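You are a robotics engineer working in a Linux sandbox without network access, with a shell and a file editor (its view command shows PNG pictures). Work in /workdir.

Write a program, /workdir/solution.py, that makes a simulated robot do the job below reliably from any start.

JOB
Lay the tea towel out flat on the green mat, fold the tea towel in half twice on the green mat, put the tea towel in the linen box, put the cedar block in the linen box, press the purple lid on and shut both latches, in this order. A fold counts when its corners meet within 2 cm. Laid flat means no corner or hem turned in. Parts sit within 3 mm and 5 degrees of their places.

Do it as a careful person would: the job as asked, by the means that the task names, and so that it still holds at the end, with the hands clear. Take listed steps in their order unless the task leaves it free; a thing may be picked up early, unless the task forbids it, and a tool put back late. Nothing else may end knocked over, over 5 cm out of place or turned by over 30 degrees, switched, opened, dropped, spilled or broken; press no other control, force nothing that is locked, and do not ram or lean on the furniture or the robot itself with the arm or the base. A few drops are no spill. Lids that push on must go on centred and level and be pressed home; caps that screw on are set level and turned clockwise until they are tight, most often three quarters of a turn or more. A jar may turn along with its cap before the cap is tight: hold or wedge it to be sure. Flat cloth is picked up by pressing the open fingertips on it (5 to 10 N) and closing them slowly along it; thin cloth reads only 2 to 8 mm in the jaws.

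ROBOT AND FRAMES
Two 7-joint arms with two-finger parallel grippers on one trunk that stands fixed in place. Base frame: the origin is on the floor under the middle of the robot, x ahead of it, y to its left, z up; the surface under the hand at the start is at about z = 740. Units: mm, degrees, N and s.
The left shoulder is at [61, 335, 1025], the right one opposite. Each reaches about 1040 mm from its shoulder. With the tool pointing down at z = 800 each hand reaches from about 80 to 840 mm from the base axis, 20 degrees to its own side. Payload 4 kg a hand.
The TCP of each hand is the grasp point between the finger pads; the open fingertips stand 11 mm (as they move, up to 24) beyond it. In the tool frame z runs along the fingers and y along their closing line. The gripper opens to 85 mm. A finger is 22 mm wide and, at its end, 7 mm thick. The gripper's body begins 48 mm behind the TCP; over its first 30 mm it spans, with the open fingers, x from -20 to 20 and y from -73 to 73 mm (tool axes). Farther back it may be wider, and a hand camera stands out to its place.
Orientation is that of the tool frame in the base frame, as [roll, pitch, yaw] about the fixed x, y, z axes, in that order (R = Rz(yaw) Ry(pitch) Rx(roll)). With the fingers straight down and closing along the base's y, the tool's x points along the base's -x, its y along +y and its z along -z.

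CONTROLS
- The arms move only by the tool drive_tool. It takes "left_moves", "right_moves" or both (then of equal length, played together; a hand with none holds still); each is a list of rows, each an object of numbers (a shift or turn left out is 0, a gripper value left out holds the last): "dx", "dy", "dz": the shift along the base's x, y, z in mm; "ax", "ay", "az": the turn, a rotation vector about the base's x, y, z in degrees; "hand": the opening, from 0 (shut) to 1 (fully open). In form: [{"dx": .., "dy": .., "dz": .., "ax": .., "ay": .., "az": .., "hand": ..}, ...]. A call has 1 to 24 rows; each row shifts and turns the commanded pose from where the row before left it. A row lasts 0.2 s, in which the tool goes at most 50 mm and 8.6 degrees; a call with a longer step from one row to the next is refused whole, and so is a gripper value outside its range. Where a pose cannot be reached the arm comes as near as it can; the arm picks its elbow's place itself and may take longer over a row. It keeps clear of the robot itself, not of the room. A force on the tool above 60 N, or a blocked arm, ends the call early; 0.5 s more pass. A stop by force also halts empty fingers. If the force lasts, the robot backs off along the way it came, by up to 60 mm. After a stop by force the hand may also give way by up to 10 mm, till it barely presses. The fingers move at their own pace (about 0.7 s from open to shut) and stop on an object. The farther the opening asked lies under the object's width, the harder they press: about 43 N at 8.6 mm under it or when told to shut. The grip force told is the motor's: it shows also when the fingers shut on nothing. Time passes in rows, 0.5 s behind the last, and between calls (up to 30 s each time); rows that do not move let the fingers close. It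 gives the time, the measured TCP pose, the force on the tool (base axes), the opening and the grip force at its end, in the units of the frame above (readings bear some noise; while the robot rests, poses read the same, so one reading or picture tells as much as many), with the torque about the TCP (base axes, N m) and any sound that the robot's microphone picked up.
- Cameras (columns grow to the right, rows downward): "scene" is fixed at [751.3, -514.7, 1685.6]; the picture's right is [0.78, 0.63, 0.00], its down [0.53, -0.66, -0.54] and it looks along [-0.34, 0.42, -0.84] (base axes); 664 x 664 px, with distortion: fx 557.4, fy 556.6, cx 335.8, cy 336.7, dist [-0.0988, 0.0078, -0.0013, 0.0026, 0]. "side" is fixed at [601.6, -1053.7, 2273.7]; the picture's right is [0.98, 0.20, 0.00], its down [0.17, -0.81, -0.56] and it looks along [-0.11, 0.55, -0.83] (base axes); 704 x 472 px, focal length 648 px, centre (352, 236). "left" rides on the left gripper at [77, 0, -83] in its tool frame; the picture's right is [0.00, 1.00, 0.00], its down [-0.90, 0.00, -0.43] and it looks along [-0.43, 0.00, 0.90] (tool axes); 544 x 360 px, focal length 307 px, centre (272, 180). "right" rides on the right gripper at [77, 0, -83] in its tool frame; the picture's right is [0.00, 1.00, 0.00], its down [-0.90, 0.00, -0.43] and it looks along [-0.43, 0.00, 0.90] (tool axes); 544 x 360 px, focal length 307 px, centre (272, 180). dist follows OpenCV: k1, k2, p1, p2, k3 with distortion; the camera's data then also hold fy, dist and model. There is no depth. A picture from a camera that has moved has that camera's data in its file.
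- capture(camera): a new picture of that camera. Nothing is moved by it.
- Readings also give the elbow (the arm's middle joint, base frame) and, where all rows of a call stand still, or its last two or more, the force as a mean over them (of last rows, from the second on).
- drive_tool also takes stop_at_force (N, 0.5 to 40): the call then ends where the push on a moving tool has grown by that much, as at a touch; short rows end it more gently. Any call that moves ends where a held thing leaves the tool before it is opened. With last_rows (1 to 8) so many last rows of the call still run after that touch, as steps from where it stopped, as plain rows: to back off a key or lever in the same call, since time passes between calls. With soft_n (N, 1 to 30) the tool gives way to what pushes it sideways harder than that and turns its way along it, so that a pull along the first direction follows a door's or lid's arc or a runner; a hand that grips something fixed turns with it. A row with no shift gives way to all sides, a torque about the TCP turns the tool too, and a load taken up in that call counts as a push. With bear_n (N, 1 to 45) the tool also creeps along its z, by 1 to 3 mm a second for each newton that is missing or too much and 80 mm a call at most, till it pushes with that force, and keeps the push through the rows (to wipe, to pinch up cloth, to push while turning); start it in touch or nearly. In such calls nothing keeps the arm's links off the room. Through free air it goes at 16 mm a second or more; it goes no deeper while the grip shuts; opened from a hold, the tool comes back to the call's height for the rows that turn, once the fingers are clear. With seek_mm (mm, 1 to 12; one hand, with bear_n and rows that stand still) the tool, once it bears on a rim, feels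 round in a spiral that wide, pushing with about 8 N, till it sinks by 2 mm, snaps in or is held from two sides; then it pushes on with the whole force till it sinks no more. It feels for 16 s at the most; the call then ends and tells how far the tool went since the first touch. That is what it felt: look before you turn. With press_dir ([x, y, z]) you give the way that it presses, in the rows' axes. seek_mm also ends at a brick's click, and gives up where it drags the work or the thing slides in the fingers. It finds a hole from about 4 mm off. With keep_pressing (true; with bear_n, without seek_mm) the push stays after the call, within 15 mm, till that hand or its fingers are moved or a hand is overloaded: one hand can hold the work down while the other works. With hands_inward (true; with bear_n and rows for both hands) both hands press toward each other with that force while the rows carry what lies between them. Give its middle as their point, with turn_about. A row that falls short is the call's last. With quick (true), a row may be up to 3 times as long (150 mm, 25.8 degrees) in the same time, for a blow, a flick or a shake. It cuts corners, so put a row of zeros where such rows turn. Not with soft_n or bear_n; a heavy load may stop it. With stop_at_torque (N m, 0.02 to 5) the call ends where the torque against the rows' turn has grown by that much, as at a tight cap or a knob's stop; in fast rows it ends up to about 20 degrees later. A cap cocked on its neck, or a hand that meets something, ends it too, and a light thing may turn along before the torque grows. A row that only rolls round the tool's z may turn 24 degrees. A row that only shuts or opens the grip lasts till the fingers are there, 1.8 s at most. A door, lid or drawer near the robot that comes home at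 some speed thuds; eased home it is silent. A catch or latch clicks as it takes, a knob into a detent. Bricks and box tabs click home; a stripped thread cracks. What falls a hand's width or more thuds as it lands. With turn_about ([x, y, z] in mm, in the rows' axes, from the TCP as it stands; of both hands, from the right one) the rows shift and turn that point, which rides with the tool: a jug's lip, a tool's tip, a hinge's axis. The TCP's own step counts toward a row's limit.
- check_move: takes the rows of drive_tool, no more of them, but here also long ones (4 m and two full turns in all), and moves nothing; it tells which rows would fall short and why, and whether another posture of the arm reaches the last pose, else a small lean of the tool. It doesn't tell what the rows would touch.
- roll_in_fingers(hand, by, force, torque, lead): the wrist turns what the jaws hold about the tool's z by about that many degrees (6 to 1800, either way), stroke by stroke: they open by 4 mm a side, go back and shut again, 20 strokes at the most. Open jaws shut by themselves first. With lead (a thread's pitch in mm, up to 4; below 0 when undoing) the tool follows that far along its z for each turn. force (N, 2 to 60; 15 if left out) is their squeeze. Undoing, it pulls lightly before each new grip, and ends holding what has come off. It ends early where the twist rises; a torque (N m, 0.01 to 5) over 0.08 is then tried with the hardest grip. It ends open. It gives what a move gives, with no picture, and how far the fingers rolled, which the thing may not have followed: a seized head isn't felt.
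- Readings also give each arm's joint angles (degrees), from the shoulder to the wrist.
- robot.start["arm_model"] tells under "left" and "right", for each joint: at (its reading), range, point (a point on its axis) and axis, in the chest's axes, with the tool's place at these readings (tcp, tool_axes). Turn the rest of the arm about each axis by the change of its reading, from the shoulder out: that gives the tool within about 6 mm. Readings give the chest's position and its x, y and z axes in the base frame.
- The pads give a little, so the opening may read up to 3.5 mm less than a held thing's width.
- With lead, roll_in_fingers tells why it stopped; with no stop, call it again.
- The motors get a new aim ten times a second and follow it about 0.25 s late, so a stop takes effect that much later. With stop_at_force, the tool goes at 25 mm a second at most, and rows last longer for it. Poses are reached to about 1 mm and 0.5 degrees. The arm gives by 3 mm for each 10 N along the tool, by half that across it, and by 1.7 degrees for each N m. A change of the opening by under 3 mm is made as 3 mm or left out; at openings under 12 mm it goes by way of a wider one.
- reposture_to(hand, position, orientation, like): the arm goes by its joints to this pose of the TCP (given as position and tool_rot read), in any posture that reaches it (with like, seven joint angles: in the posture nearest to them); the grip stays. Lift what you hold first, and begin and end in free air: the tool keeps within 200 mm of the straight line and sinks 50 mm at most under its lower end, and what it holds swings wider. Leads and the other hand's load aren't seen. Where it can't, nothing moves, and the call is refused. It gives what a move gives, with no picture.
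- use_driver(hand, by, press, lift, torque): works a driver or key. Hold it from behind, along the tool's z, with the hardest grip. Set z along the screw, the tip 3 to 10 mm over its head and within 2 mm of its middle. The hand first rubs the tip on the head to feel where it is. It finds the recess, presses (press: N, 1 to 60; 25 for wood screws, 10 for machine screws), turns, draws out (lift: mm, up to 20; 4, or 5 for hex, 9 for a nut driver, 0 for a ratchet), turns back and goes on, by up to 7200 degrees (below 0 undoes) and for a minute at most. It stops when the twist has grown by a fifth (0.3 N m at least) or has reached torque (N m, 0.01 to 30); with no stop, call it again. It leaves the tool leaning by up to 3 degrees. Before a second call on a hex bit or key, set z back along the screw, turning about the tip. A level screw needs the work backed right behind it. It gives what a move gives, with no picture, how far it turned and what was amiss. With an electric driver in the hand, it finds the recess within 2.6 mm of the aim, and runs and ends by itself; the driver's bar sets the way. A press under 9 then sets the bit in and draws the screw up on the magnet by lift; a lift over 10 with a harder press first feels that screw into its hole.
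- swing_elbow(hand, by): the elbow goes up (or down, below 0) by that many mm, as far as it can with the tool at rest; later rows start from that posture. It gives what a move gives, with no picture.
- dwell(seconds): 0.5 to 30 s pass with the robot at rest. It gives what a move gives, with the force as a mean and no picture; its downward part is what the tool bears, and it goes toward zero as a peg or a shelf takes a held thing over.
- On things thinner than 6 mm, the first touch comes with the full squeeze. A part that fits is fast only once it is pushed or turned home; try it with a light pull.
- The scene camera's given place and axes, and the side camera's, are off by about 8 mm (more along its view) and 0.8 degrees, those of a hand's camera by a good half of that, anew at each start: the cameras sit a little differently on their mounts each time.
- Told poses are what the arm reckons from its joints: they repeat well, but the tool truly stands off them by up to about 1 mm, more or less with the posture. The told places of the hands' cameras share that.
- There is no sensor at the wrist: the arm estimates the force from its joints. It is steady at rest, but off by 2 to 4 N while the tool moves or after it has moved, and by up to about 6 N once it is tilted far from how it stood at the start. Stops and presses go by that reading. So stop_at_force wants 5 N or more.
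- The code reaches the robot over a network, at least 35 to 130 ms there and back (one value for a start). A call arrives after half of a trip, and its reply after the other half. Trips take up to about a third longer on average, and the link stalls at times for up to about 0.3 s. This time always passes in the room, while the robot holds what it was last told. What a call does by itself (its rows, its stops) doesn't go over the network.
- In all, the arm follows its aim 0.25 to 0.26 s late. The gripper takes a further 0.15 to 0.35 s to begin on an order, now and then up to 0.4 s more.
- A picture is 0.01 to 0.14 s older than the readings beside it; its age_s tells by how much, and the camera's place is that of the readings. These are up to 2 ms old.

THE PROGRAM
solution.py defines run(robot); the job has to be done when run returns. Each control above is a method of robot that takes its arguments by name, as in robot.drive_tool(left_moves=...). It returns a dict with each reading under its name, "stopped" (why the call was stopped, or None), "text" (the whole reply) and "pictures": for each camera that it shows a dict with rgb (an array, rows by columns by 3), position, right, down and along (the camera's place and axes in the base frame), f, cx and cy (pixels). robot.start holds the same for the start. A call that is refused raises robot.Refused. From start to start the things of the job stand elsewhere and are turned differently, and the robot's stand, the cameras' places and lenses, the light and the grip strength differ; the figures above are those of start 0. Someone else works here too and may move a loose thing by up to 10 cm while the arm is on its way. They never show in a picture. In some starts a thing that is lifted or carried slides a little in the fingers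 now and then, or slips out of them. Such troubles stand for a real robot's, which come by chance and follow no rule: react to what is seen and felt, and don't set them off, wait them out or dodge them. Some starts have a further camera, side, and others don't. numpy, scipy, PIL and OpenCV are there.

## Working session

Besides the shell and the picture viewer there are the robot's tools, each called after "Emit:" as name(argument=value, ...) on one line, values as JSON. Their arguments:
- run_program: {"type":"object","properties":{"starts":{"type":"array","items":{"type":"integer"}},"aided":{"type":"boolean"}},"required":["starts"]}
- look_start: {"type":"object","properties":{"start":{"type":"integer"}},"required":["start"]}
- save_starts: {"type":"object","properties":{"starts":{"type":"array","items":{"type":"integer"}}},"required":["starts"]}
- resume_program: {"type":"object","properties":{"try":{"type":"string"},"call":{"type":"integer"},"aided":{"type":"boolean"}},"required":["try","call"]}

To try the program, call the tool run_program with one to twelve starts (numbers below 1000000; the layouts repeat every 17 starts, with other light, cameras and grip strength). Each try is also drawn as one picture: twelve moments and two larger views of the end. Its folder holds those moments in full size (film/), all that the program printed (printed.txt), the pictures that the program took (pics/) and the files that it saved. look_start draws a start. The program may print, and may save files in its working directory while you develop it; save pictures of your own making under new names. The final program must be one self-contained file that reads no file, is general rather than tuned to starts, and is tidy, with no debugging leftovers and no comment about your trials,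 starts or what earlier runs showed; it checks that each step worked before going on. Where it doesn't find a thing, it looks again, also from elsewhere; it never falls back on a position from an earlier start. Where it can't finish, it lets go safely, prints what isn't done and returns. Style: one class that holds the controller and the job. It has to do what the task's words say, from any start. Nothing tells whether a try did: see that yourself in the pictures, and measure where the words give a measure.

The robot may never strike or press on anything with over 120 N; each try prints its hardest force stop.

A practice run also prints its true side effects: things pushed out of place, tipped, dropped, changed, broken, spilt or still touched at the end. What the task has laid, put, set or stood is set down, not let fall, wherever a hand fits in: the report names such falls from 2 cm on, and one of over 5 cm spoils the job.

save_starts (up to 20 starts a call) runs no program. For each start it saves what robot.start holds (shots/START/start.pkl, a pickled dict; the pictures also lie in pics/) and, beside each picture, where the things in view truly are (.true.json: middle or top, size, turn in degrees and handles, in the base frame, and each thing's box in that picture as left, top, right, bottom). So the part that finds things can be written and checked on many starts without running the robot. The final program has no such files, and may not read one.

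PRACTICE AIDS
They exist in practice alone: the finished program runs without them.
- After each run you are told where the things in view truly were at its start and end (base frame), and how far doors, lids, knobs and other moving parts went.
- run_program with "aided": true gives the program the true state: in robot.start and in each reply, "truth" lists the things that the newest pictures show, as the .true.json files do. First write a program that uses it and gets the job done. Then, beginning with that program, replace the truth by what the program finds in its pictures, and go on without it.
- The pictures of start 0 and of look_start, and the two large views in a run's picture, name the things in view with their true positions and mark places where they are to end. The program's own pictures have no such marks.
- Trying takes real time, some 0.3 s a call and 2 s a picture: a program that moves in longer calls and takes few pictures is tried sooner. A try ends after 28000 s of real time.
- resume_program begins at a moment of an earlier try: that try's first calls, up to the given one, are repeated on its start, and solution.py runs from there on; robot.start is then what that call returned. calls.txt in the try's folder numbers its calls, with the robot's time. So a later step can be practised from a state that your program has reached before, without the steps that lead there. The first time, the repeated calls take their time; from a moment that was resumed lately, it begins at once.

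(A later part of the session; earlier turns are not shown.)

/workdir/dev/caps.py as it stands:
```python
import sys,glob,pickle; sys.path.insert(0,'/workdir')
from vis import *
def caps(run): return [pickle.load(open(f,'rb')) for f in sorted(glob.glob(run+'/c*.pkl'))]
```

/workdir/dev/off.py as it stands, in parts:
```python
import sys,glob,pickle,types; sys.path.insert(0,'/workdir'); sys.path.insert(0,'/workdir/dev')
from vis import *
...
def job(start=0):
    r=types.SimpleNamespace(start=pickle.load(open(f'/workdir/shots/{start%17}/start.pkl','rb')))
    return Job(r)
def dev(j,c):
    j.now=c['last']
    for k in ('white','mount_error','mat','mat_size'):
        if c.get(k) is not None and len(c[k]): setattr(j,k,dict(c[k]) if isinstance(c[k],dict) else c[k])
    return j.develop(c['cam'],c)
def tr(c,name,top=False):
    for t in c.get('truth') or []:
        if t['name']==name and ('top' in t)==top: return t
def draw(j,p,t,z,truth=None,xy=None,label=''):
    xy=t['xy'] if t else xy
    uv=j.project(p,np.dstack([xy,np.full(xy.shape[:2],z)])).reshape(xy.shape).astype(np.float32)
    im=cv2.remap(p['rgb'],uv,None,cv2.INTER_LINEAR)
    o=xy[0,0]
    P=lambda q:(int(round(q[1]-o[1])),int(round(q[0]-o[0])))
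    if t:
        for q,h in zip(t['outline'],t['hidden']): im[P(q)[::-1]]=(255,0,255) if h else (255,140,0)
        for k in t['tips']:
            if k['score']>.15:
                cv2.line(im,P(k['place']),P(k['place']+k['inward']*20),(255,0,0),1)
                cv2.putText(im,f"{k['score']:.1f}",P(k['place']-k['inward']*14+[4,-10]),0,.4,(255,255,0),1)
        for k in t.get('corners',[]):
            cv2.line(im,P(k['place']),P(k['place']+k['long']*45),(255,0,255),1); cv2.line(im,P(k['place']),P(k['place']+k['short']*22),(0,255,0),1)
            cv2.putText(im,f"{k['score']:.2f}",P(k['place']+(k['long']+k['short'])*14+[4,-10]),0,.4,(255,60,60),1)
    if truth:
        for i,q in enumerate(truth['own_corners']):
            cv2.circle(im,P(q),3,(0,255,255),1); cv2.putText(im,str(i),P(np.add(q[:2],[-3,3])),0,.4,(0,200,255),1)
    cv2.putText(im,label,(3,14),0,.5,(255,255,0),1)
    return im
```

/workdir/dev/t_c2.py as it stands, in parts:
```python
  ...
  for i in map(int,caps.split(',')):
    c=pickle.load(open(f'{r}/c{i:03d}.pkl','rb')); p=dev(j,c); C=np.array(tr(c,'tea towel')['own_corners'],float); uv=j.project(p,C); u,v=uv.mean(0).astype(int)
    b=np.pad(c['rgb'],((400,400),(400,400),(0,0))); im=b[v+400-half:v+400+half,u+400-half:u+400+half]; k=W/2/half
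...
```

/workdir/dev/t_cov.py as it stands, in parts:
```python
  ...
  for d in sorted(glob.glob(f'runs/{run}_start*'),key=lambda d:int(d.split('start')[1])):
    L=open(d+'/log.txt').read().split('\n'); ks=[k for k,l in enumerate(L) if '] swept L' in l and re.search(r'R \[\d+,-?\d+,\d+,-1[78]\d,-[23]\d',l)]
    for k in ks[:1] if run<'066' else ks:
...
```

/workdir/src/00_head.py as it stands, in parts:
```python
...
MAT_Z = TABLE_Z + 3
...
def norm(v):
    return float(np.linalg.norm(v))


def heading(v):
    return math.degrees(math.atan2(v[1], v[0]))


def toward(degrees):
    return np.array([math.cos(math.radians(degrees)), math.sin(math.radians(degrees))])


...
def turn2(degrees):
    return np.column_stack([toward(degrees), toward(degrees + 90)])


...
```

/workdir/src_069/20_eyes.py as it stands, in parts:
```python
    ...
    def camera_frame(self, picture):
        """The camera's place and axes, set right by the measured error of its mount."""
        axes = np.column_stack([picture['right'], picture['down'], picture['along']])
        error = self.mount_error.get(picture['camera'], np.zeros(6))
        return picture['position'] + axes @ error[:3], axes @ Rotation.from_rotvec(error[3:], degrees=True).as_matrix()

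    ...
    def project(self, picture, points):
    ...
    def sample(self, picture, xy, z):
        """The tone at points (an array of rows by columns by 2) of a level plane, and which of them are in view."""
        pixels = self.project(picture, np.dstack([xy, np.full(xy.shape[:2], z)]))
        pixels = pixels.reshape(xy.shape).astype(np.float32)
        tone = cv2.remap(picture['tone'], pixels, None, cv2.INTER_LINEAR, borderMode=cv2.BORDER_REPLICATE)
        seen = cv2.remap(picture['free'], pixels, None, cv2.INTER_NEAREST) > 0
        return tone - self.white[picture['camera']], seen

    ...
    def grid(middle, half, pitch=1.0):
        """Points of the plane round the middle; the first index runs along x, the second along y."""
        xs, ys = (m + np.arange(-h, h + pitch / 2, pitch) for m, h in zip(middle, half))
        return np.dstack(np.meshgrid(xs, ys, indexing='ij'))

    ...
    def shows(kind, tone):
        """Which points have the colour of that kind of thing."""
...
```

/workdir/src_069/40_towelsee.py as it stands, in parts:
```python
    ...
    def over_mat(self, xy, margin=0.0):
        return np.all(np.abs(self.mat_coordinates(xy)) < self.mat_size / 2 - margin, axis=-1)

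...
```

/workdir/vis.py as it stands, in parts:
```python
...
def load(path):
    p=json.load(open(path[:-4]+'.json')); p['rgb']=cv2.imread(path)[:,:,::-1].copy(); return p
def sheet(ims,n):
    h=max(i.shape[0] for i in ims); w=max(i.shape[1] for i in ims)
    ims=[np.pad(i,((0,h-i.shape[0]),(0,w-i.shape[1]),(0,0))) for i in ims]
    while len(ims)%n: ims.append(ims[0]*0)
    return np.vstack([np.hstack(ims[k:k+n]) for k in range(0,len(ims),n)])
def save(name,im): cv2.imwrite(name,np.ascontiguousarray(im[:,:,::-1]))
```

View /workdir/v/a.png

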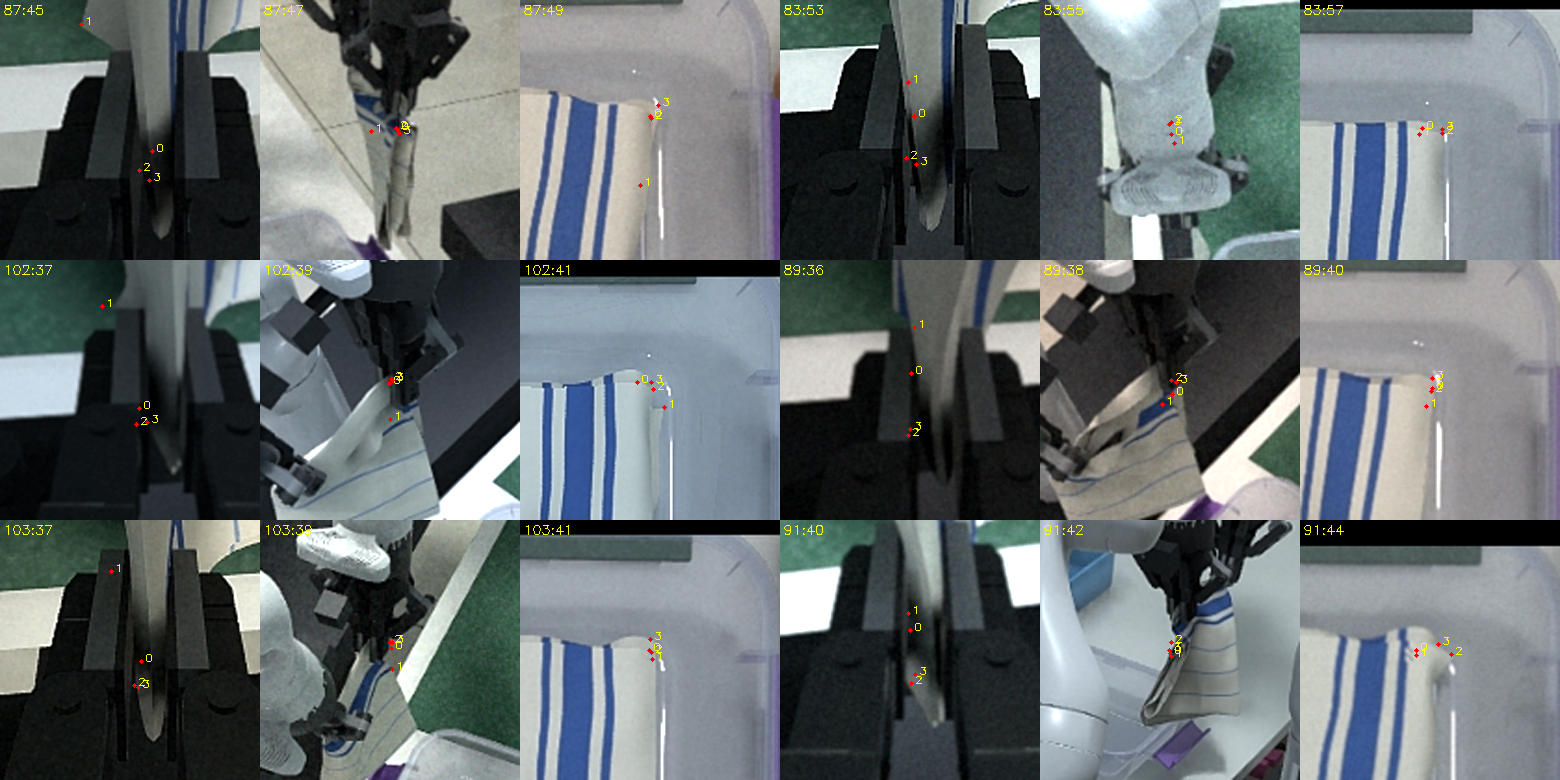

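```bash
cd /workdir; cat > dev/t_box.py <<'E'
import sys,glob,re,ast,numpy as np
cap=lambda l: np.array(ast.literal_eval(re.search(r'\[\[.*\]\]',l).group(0)))
for run in sys.argv[1:]:
  for d in sorted(glob.glob(f'runs/{run}_start*'),key=lambda d:int(d.split('start')[1])):
    L=open(d+'/log.txt').read().split('\n'); ks=[k for k,l in enumerate(L) if 'RES3' in l]
    for k in ks:
        caps=lambda ls:[cap(l) for l in ls if re.search(r'cap .*\[\[',l)]
        a=max(j for j in range(k) if 'STEP F2' in L[j]); c0=caps(L[a:])[0]; c=caps(L[:k])[-1]; e=caps(L[k:])[-1]
        f1=max(j for j in range(a) if 'STEP F1' in L[j]); b=caps(L[f1:])[0]; near=np.argsort(b[:,0])[:2]; far=np.argsort(-b[:,0])[:2]
        o=np.r_[near[np.argsort(b[near,2])],far[np.argsort(-b[far,2])]]
        i=[l for l in L[a:k] if '] in L' in l][-1]; h=np.array(ast.literal_eval(re.search(r'L (\[[^]]*\])',i).group(1)))
        sp=lambda c:np.linalg.norm(c[:,None]-c,axis=2).max()
        m=c0[o]-c0[o[0]]; r=e[o]-e[o[0]]
        print(run,d.split('start')[1].rjust(3),'mat out',*['%3d'%v for v in m[1:,1]],'side',*['%3d'%-v for v in m[1:,0]],'| box out',*['%3d'%v for v in r[1:,0]],'side',*['%3d'%v for v in r[1:,1]],'z',*['%2d'%v for v in e[o,2]-744],'| c0-hand',(e[o[0],:2]-h[:2]).tolist(),'%.0f %.0f %.0f'%(sp(c0),sp(c),sp(e)))
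E
python3 dev/t_box.py 069 070
```

```text
069  83 mat out   2   1   0 side   1   7   1 | box out   1  13  10 side   4   3  -1 z  0  2  0  6 | c0-hand [40, -1] 17 13 13
069  85 mat out   2   3   2 side  -7   8  -7 | box out   3  -3  -2 side  -4  11   0 z  1  1  8  7 | c0-hand [41, 5] 15 18 18
069  86 mat out   2  -2  -8 side   1  11  13 | box out  -1  -2  -3 side   7  12   1 z  0  1  2  6 | c0-hand [43, 3] 20 13 12
069  87 mat out   3  -2  -1 side   1   7   7 | box out   5   9   5 side  40  45  37 z  0  0  2  4 | c0-hand [33, -41] 17 47 46
069  88 mat out   1   0  -2 side  -2   3  -3 | box out   1  -2  -2 side   9  15   1 z  0  1  7  5 | c0-hand [48, -6] 13 16 17
069  89 mat out  -2   1  -5 side   3  10  13 | box out   3   2   3 side  10  13   3 z  0  0  7  6 | c0-hand [43, -11] 20 15 15
069  91 mat out  -2   4   7 side   1   2  -4 | box out  -5   5  11 side   8   9  -1 z  0  2  0  8 | c0-hand [39, 13] 14 22 19
069  92 mat out   0   0  -9 side   0   6  14 | box out   0  -2  -4 side   6  17  10 z  0  2  0  5 | c0-hand [55, -10] 23 15 17
069  93 mat out  -1  -4  -4 side  -1   4   5 | box out   0  -4  -3 side   7  10  16 z  0  1  4  1 | c0-hand [43, -12] 12 16 16
070  97 mat out   1  -8  -5 side  -2   6  -9 | box out  -2  -5  -2 side   8  12  -6 z  0  1  2  6 | c0-hand [45, 12] 19 19 19
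070  99 mat out   5   0   1 side  -8  23  11 | box out   4  -2  -1 side  -7  26  11 z  0  0  0  4 | c0-hand [48, -2] 31 35 34
070 102 mat out   0  -9  -9 side   1   6   6 | box out -17  -7  -6 side   8  10   2 z  2 14 10  9 | c0-hand [40, 0] 14 23 22
070 103 mat out   2   3  -1 side  -1   3  -2 | box out  -2  -2  -2 side   5  10   2 z  0  1  4  6 | c0-hand [40, 7] 15 11 11
```

```bash
cd /workdir; cat > dev/t_dang.py <<'E'
import sys,re,ast; sys.path.insert(0,'/workdir/dev')
from off import *
ims=[]
for run in sys.argv[1:]:
  for d in sorted(glob.glob(f'runs/{run}_start*'),key=lambda d:int(d.split('start')[1])):
    L=open(d+'/log.txt').read().split('\n'); s=int(d.split('start')[1])
    for k in [k for k,l in enumerate(L) if '] swept L' in l and re.search(r'R \[\d+,-?\d+,\d+,-1[78]\d,-[23]\d',l)]:
        i=[int(l.split()[3]) for l in L[k:k+6] if 'left layer_left' in l]
        if not i: continue
        c=pickle.load(open(f'{d}/c{i[0]:03d}.pkl','rb')); j=job(s); p=dev(j,c); e=[l for l in L[:k] if '] side left' in l][-1]; edge=np.array(ast.literal_eval(e[e.rindex('['):]))
        pose=j.pose('left'); inward=toward(pose[3]+90); out=[]
        for mid,half in (((23,0),(18,70)),((34,0),(29,70)),((37,0),(32,70)),((40,0),(35,70))):
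            xy=edge+j.grid(mid,half)@turn2(heading(inward)).T; tone,seen=j.sample(p,xy,MAT_Z+5); m=seen&~j.shows('mat',tone)&j.over_mat(xy,5); out.append(int(m.sum()))
        C=np.array(tr(c,'tea towel')['own_corners']); print(run,s,out,'low',C[:,2].min()-744)
        im=p['rgb'].copy(); im=np.clip(im*(200/np.percentile(im,92)),0,255).astype(np.uint8); uv=j.project(p,np.c_[xy[m],np.full(m.sum(),MAT_Z+5)]).astype(int) if m.any() else np.zeros((0,2),int); im[uv[:,1],uv[:,0]]=(255,0,0)
        im=im[90:300,170:370].copy(); cv2.putText(im,f'{s}',(3,14),0,.45,(255,255,0),1); ims.append(im)
ims+=[ims[0]*0]*(-len(ims)%6); save('v/a.png',sheet(ims,6))
E
python3 dev/t_dang.py 069 070
```

```text
069 83 [11, 126, 207, 574] low 49.0
069 84 [1052, 2479, 2894, 3317] low 9.0
069 85 [0, 2, 108, 583] low 53.0
069 86 [3, 11, 126, 481] low 54.0
069 87 [3, 64, 254, 658] low 44.0
069 88 [0, 0, 0, 0] low 51.0
069 89 [36, 158, 327, 586] low 52.0
069 91 [0, 866, 1213, 1635] low 52.0
069 92 [0, 2, 135, 623] low 51.0
069 93 [0, 0, 130, 566] low 53.0
069 94 [703, 1890, 2275, 2737] low 49.0
070 97 [2, 187, 405, 742] low 56.0
070 99 [21, 144, 470, 955] low 59.0
070 102 [2, 152, 339, 608] low 42.0
070 103 [2, 9, 21, 183] low 41.0
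070 105 [0, 21, 37, 181] low 55.0
070 106 [3, 22, 41, 234] low 51.0
```

View /workdir/v/a.png

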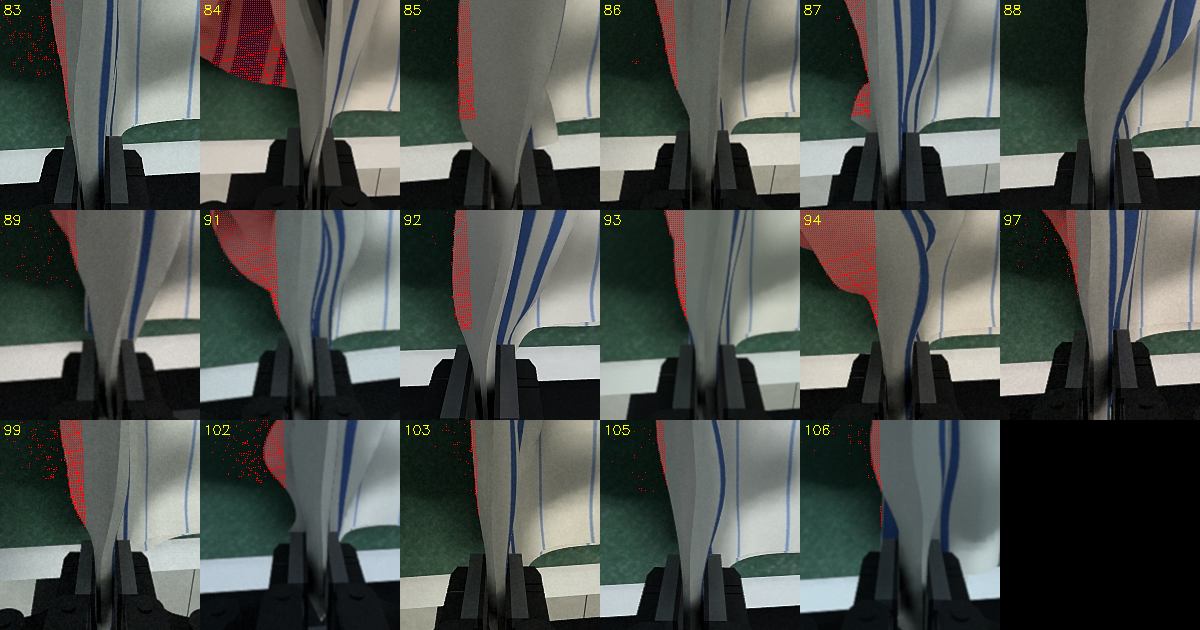

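```bash
cd /workdir; cat > dev/t_dang.py <<'E'
import sys,re,ast; sys.path.insert(0,'/workdir/dev')
from off import *
for run in sys.argv[1:]:
  for d in sorted(glob.glob(f'runs/{run}_start*'),key=lambda d:int(d.split('start')[1])):
    L=open(d+'/log.txt').read().split('\n'); s=int(d.split('start')[1]); o=[]
    for k in [k for k,l in enumerate(L) if 'left layer_left' in l]:
        c=pickle.load(open(f'{d}/c{int(L[k].split()[3]):03d}.pkl','rb')); j=job(s); p=dev(j,c); e=[l for l in L[:k] if '] side left' in l][-1]; edge=np.array(ast.literal_eval(e[e.rindex('['):]))
        pose=j.pose('left'); inward=toward(pose[3]+90)
        xy=edge+j.grid((50,0),(45,70))@turn2(heading(inward)).T; tone,seen=j.sample(p,xy,MAT_Z+5)
        m=ndimage.binary_opening(seen&~j.shows('mat',tone)&j.over_mat(xy,3),np.ones((3,3)))
        ok=j.over_mat(xy,5).all(0)&m.any(0)&seen.all(0); gap=m.argmax(0)[ok]
        cam=(j.camera_frame(p)[0][:2]-edge)@toward(heading(inward)+90)
        if cam<0: gap=gap[::-1]
        bump=(np.maximum.accumulate(gap[::-1])[::-1]-gap).max() if len(gap) else -1
        C=np.array(tr(c,'tea towel')['own_corners']); r=[x for x in L[k:k+30] if 'RES' in x][:1]
        o.append('%s cov%d bump%d n%d %s'%('T' if abs(pose[3]-180)<30 else 'F',m[:36].sum(),bump,len(gap),round(max(ast.literal_eval(r[0][r[0].index('[',3):]))) if r else '-')+('+' if cam>0 else '-'))
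    if o: print(run,s,' | '.join(o))
E
python3 dev/t_dang.py 061 069 070
```

```text
061 70 F cov0 bump1 n84 28+
061 71 F cov0 bump0 n80 17+ | T cov1076 bump22 n76 55+ | T cov475 bump11 n78 55+ | T cov711 bump14 n78 55+
061 72 F cov0 bump0 n85 17+ | T cov586 bump9 n79 190+ | T cov175 bump5 n80 190+
061 74 F cov0 bump3 n84 13+ | T cov1287 bump15 n81 188+ | T cov204 bump38 n81 188+
061 76 F cov0 bump6 n86 49+
061 77 F cov0 bump2 n83 13+ | T cov182 bump49 n78 88+
061 79 F cov0 bump1 n86 18+ | T cov748 bump11 n81 31+ | T cov156 bump23 n80 31+
061 80 F cov0 bump1 n83 8+ | T cov911 bump25 n78 165+ | T cov292 bump13 n77 165+
069 83 F cov0 bump1 n85 17+ | T cov0 bump3 n87 13+
069 84 F cov0 bump1 n84 19+ | T cov992 bump24 n88 37+
069 85 F cov0 bump5 n82 15+ | T cov0 bump7 n86 18+
069 86 F cov0 bump1 n83 20+ | T cov0 bump1 n86 12+
069 87 F cov0 bump0 n83 17+ | T cov0 bump9 n84 47+
069 88 F cov0 bump5 n85 14+ | T cov0 bump3 n87 16+
069 89 F cov0 bump1 n82 20+ | T cov0 bump14 n86 15+
069 90 F cov469 bump6 n83 58+ | F cov331 bump3 n84 58+ | F cov511 bump3 n82 58+
069 91 F cov0 bump3 n83 14+ | T cov0 bump4 n83 22+
069 92 F cov0 bump2 n83 23+ | T cov0 bump6 n88 15+
069 93 F cov0 bump6 n84 12+ | T cov0 bump0 n88 16+
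069 94 F cov0 bump6 n85 17+ | T cov665 bump0 n84 16+
070 95 F cov0 bump0 n85 28+
070 96 F cov0 bump3 n82 72+
070 97 F cov0 bump1 n81 19+ | T cov0 bump1 n83 19+
070 98 F cov0 bump2 n84 31+ | F cov0 bump29 n88 31+ | F cov9 bump42 n87 31+
070 99 F cov1864 bump6 n82 31+ | F cov0 bump0 n83 31+ | T cov0 bump3 n86 35+
070 100 F cov0 bump4 n85 17+
070 102 F cov0 bump6 n79 14+ | T cov0 bump22 n85 23+
070 103 F cov0 bump1 n85 15+ | T cov0 bump3 n92 11+
070 104 F cov702 bump16 n85 67+ | F cov169 bump5 n83 67+ | F cov220 bump5 n81 67+
070 105 F cov0 bump6 n85 16+ | F cov0 bump0 n86 11+ | T cov0 bump4 n84 26+
070 106 F cov0 bump7 n81 23+ | T cov0 bump9 n82 24+
```

```bash
cd /workdir && cat mk.sh && wc -l src/*.py && cat src/00_head.py src/10_arms.py
```

```text
#!/bin/sh
cd /workdir; cat src/[0-8]*.py dev/devjob.py dev/st.py dev/$1.py > solution.py; python3 -m py_compile solution.py; date
   98 src/00_head.py
  166 src/10_arms.py
  133 src/20_eyes.py
   79 src/30_mat.py
  116 src/40_towelsee.py
  220 src/50_cloth.py
  286 src/52_spread.py
  172 src/54_fold.py
  136 src/60_things.py
   71 src/70_pack.py
  197 src/75_lid.py
   35 src/80_job.py
 1709 total
"""Spreads and folds a tea towel, packs it into the linen box with a cedar block and latches the lid.

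A pose is an array [x, y, z, yaw, lean_x, lean_y]. With yaw 0 the fingers close along the base's y
and the hand camera looks ahead; the lean (degrees) tips the fingers from straight down toward x and y.
Pictures are judged by their tone: warmth (log R/B), greenness and log brightness, all against the table.
"""
import itertools
import math

import cv2
import numpy as np
from scipy import ndimage
from scipy.optimize import least_squares
from scipy.spatial.transform import Rotation

SIDE = {'left': 1, 'right': -1}
TABLE_Z = 740.0
MAT_Z = TABLE_Z + 3
MAT_SIZE = (320.0, 450.0)
CAMERA_AT = np.array([77.0, 0.0, -83.0])
CAMERA_DIP = 25.5
UPPER_ARM, FOREARM, WRIST_TO_TCP = 420.8, 314.4, 309.5
TOWEL_SIZE, PINCH_WIDTH = np.array([392.0, 275.0]), 44.0
SWEEPS = {1: (48.0, 1.0), 2: (48.0, 2.0), 4: (57.0, 4.0)}   # by layers: the opening, and the inner finger's height
LEAST_SPAN, SPLAY = 96.0, 33.0   # the hands come this near each other when their wrists lean this far apart
BLOCK_SIZE, BOX_SIZE = (50.0, 30.0, 18.0), (282.0, 212.0)
LID_SIZE, LID_ROUNDING, HANDLE_SIZE, HANDLE_HEIGHT = (290.0, 220.0), 42.0, (124.0, 26.0), 13.5
RIM_Z, LID_HOME_Z, LATCH_Z = TABLE_Z + 70, TABLE_Z + 71, TABLE_Z + 45
LATCH_REACH, LATCH_SHUT = 181.0, 156.0


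class Unfinished(Exception):
    """A step of the job could not be done."""


def unit(v):
    v = np.asarray(v, float)
    return v / (np.linalg.norm(v) + 1e-12)


def norm(v):
    return float(np.linalg.norm(v))


def heading(v):
    return math.degrees(math.atan2(v[1], v[0]))


def toward(degrees):
    return np.array([math.cos(math.radians(degrees)), math.sin(math.radians(degrees))])


def wrap(degrees, period=360.0):
    return (degrees + period / 2) % period - period / 2


def turn2(degrees):
    return np.column_stack([toward(degrees), toward(degrees + 90)])


def tool_axes(yaw, lean):
    tip = Rotation.from_rotvec([lean[1], -lean[0], 0], degrees=True)
    return (tip * Rotation.from_euler('z', yaw, degrees=True)).as_matrix() @ np.diag([-1.0, 1.0, -1.0])


def other(hand):
    return 'right' if hand == 'left' else 'left'


def finger_length(width):
    """How far the fingertips stand beyond the TCP at an opening."""
    return float(np.interp(width, (0, 20, 36, 44, 60, 85), (24.1, 23.9, 22.8, 21.8, 19, 11)))


def shifted(pose, dx=0.0, dy=0.0, dz=0.0):
    return pose + [dx, dy, dz, 0, 0, 0]


class Job:
    """The controller of both arms, the eyes, and the steps of the job."""

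    def __init__(self, robot):
        self.robot = robot
        self.now = robot.start
        self.shoulder = {hand: np.add(robot.start['arm_model'][hand]['point'][1], robot.start['chest position'])
                         for hand in SIDE}
        self.white = {}
        self.mount_error = {}
        self.mat = None
        self.mat_size = np.array(MAT_SIZE)
        self.places = {}
        self.first_pictures = []
        self.last_picture = None
        self.unfurlings = 0

    def say(self, *words):
        print(*words)

    # ---------------------------------------------------------------- arms

    def pose(self, hand):
        """The measured pose, with the yaw counted as the wrist is wound."""
        place = np.array(self.now[hand + '_position'], float)
        axes = Rotation.from_euler('xyz', self.now[hand + '_tool_rot'], degrees=True).as_matrix()
        lean = unit(axes[:2, 2]) * math.degrees(math.acos(min(1.0, -axes[2, 2])))
        yaw = -heading(tool_axes(0, lean).T @ axes[:, 0])
        wound = self.bearing(hand, place) + SIDE[hand] * (180 - self.now[hand + '_joint angles'][6])
        return np.r_[place, wound + wrap(yaw - wound), lean]

    def opening(self, hand):
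        return self.now[hand + '_gripper_width']

    def force(self, hand):
        return np.array(self.now[hand + '_ft_force'], float)

    def bearing(self, hand, place):
        return heading(np.asarray(place)[:2] - self.shoulder[hand][:2])

    def winding(self, hand, place, yaw):
        """How far the wrist stands from the middle of its range at this yaw."""
        return wrap(yaw - self.bearing(hand, place) - SIDE[hand] * 175)

    def reaches(self, hand, place, lean):
        fingers = tool_axes(0, lean)[:, 2]
        span = np.asarray(place) - WRIST_TO_TCP * fingers - self.shoulder[hand]
        length = norm(span)
        if not 258 < length < 718:
            return False
        rise = math.atan2(span[2], norm(span[:2])) - math.acos(
            (length ** 2 + FOREARM ** 2 - UPPER_ARM ** 2) / (2 * length * FOREARM))
        forearm = np.r_[unit(span[:2]) * math.cos(rise), math.sin(rise)]
        return forearm @ fingers > math.cos(math.radians(110))

    def least_lean(self, hand, place, way=None, most=60, base=0.0):
        """The lean nearest to `base`, along `way` from it, with which the hand reaches the place, or None."""
        way = toward(self.bearing(hand, place)) if way is None else way
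        for degrees in sorted(range(-most, most + 1, 2), key=abs):
            if self.reaches(hand, place, base + way * degrees):
                return base + way * degrees
        return None

    def aim(self, hand, place, yaw, lean=None):
        """A pose at the place; without a lean it leans as little as the arm's reach allows."""
        if lean is None:
            lean = self.least_lean(hand, place)
        if lean is None:
            raise Unfinished('a place is out of reach')
        return np.r_[place, self.bearing(hand, place) + SIDE[hand] * 175 + self.winding(hand, place, yaw), lean]

    def drive(self, rows, **options):
        """Plays rows, given by hand; tells whether nothing stopped them."""
        self.now = self.robot.drive_tool(**{hand + '_moves': part for hand, part in rows.items()}, **options)
        return not self.now['stopped']

    def move(self, ways, opening=None, step=45.0, settle=0, **options):
        """Moves hands together through their poses; tells whether they all arrived."""
        ways = {hand: np.atleast_2d(np.array(way, float)) for hand, way in ways.items()}
        paths = {hand: [self.pose(hand)] for hand in ways}
        for leg in range(max(map(len, ways.values()))):
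            change = {hand: way[min(leg, len(way) - 1)] - paths[hand][-1] for hand, way in ways.items()}
            count = max(math.ceil(max(norm(c[:3]) / step, norm(c[3:]) / 8, 0.01)) for c in change.values())
            for hand, path in paths.items():
                path += [path[-1] + change[hand] * (k + 1) / count for k in range(count)]
        for path in paths.values():
            path += [path[-1]] * settle
        for first in range(0, len(path) - 1, 24):
            parts = {hand: path[first:first + 25] for hand, path in paths.items()}
            rows = {hand: [self.row(a, b) for a, b in zip(part, part[1:])] for hand, part in parts.items()}
            for hand in rows:
                width = opening.get(hand) if isinstance(opening, dict) else opening
                if width is not None:
                    rows[hand][0]['hand'] = min(1.0, width / 85)
            if not (self.drive(rows, **options) and all(self.is_at(hand, part[-1]) for hand, part in parts.items())):
                return False
        return True

    def is_at(self, hand, pose):
        error = self.pose(hand) - pose
        return norm(error[:3]) < 10 and norm(error[3:]) < 5

    @staticmethod
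    def row(a, b):
        turn = Rotation.from_matrix(tool_axes(b[3], b[4:]) @ tool_axes(a[3], a[4:]).T).as_rotvec(degrees=True)
        return dict(zip(('dx', 'dy', 'dz', 'ax', 'ay', 'az'), map(float, (*(b - a)[:3], *turn))))

    def travel(self, ways, **options):
        """Moves through free air; a hand that falls short is sent on once more."""
        if self.move(ways, **options):
            return True
        ends = {hand: np.atleast_2d(way)[-1] for hand, way in ways.items()}
        return all([self.move({hand: end}) for hand, end in ends.items()])

    def lift(self, hands, height, **options):
        return self.move({hand: shifted(self.pose(hand), dz=height) for hand in hands}, **options)

    def grip(self, hands, width):
        self.drive({hand: [{'hand': min(1.0, width / 85)}] for hand in hands})

    def rest_pose(self, hand):
        """A pose out at the side that leaves room for the other arm."""
        return self.aim(hand, [430, SIDE[hand] * 600, TABLE_Z + 250], SIDE[hand] * 200)

    def above(self, hand, pose, height):
        """A pose over the given one, drawn toward the middle of the arm's reach as far as that asks."""
        over = shifted(pose, dz=height)
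        way = toward(self.bearing(hand, pose)) * (-10 if norm(pose[:2] - self.shoulder[hand][:2]) > 400 else 10)
        for _ in range(15):
            if not self.reaches(hand, over[:3], over[4:]):
                over[:2] += way
        return over

    def level(self, hand):
        """The pose that the hand has, lifted to a height at which it clears all that is on the table."""
        pose = self.pose(hand)
        return self.above(hand, pose, max(0.0, TABLE_Z + 150 - pose[2]))

    def send(self, poses, loaded=False, **options):
        """Takes hands to poses over all that is on the table."""
        self.raise_elbows(poses)
        for _ in range(2):
            for hand, pose in poses.items():
                if self.leans_back(hand) and not loaded:
                    self.unwind(hand, self.aim(hand, [450, SIDE[hand] * 335, TABLE_Z + 230], pose[3]))
            arrived = self.travel({hand: [self.level(hand), pose] for hand, pose in poses.items()}, **options)
            poses = {hand: pose for hand, pose in poses.items() if self.leans_back(hand) and (not arrived or pose[2] < TABLE_Z + 180)}
            if loaded or not poses:
                break
        return arrived

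    def raise_elbows(self, hands, most=45):
        """Brings up elbows that have swung inward, where they are in the other arm's way."""
        for hand in hands:
            if self.now[hand + '_joint angles'][2] > most:
                before = self.now[hand + '_joint angles'], self.now[hand + '_elbow']
                self.now = self.robot.swing_elbow(hand=hand, by=200)
                self.say('ELBOW', hand, *before, self.now[hand + '_joint angles'], self.now[hand + '_elbow'], self.now['stopped'])

    def leans_back(self, hand):
        """Whether the upper arm has swung behind the shoulder, from where the hand cannot get down to the table."""
        return self.now[hand + '_joint angles'][1] < -25

    def go(self, poses, **options):
        """Sends hands to poses; a hand without a pose makes room."""
        return self.send({hand: poses.get(hand, self.rest_pose(hand)) for hand in SIDE}, **options)

    def at_tip(self, hand, tip, yaw, lean, width):
        """The pose that puts the point between the fingertips at `tip`."""
        return self.aim(hand, np.asarray(tip, float) - finger_length(width) * tool_axes(yaw, lean)[:, 2], yaw, lean)

    def nearer_hand(self, place):
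        return 'left' if place[1] > -60 else 'right'

    def unwind(self, hand, pose):
        """Takes the arm to a pose in its working posture: elbow up and ahead, the wrist wound as the yaw says."""
        self.travel({hand: self.above(hand, self.pose(hand), max(0.0, pose[2] - self.pose(hand)[2]))})
        turn = Rotation.from_matrix(tool_axes(pose[3], pose[4:])).as_euler('xyz', degrees=True)
        like = [-SIDE[hand] * self.bearing(hand, pose), 25, 0, 100, 0, 70, 5 - SIDE[hand] * self.winding(hand, pose, pose[3])]
        self.say('unwind', hand, self.now[hand + '_joint angles'], like)
        try:
            self.now = self.robot.reposture_to(hand=hand, position=pose[:3].tolist(), orientation=turn.tolist(), like=like)
        except self.robot.Refused:
            self.say('refused')
            self.travel({hand: pose})
        self.say('unwound', self.now[hand + '_joint angles'])
```

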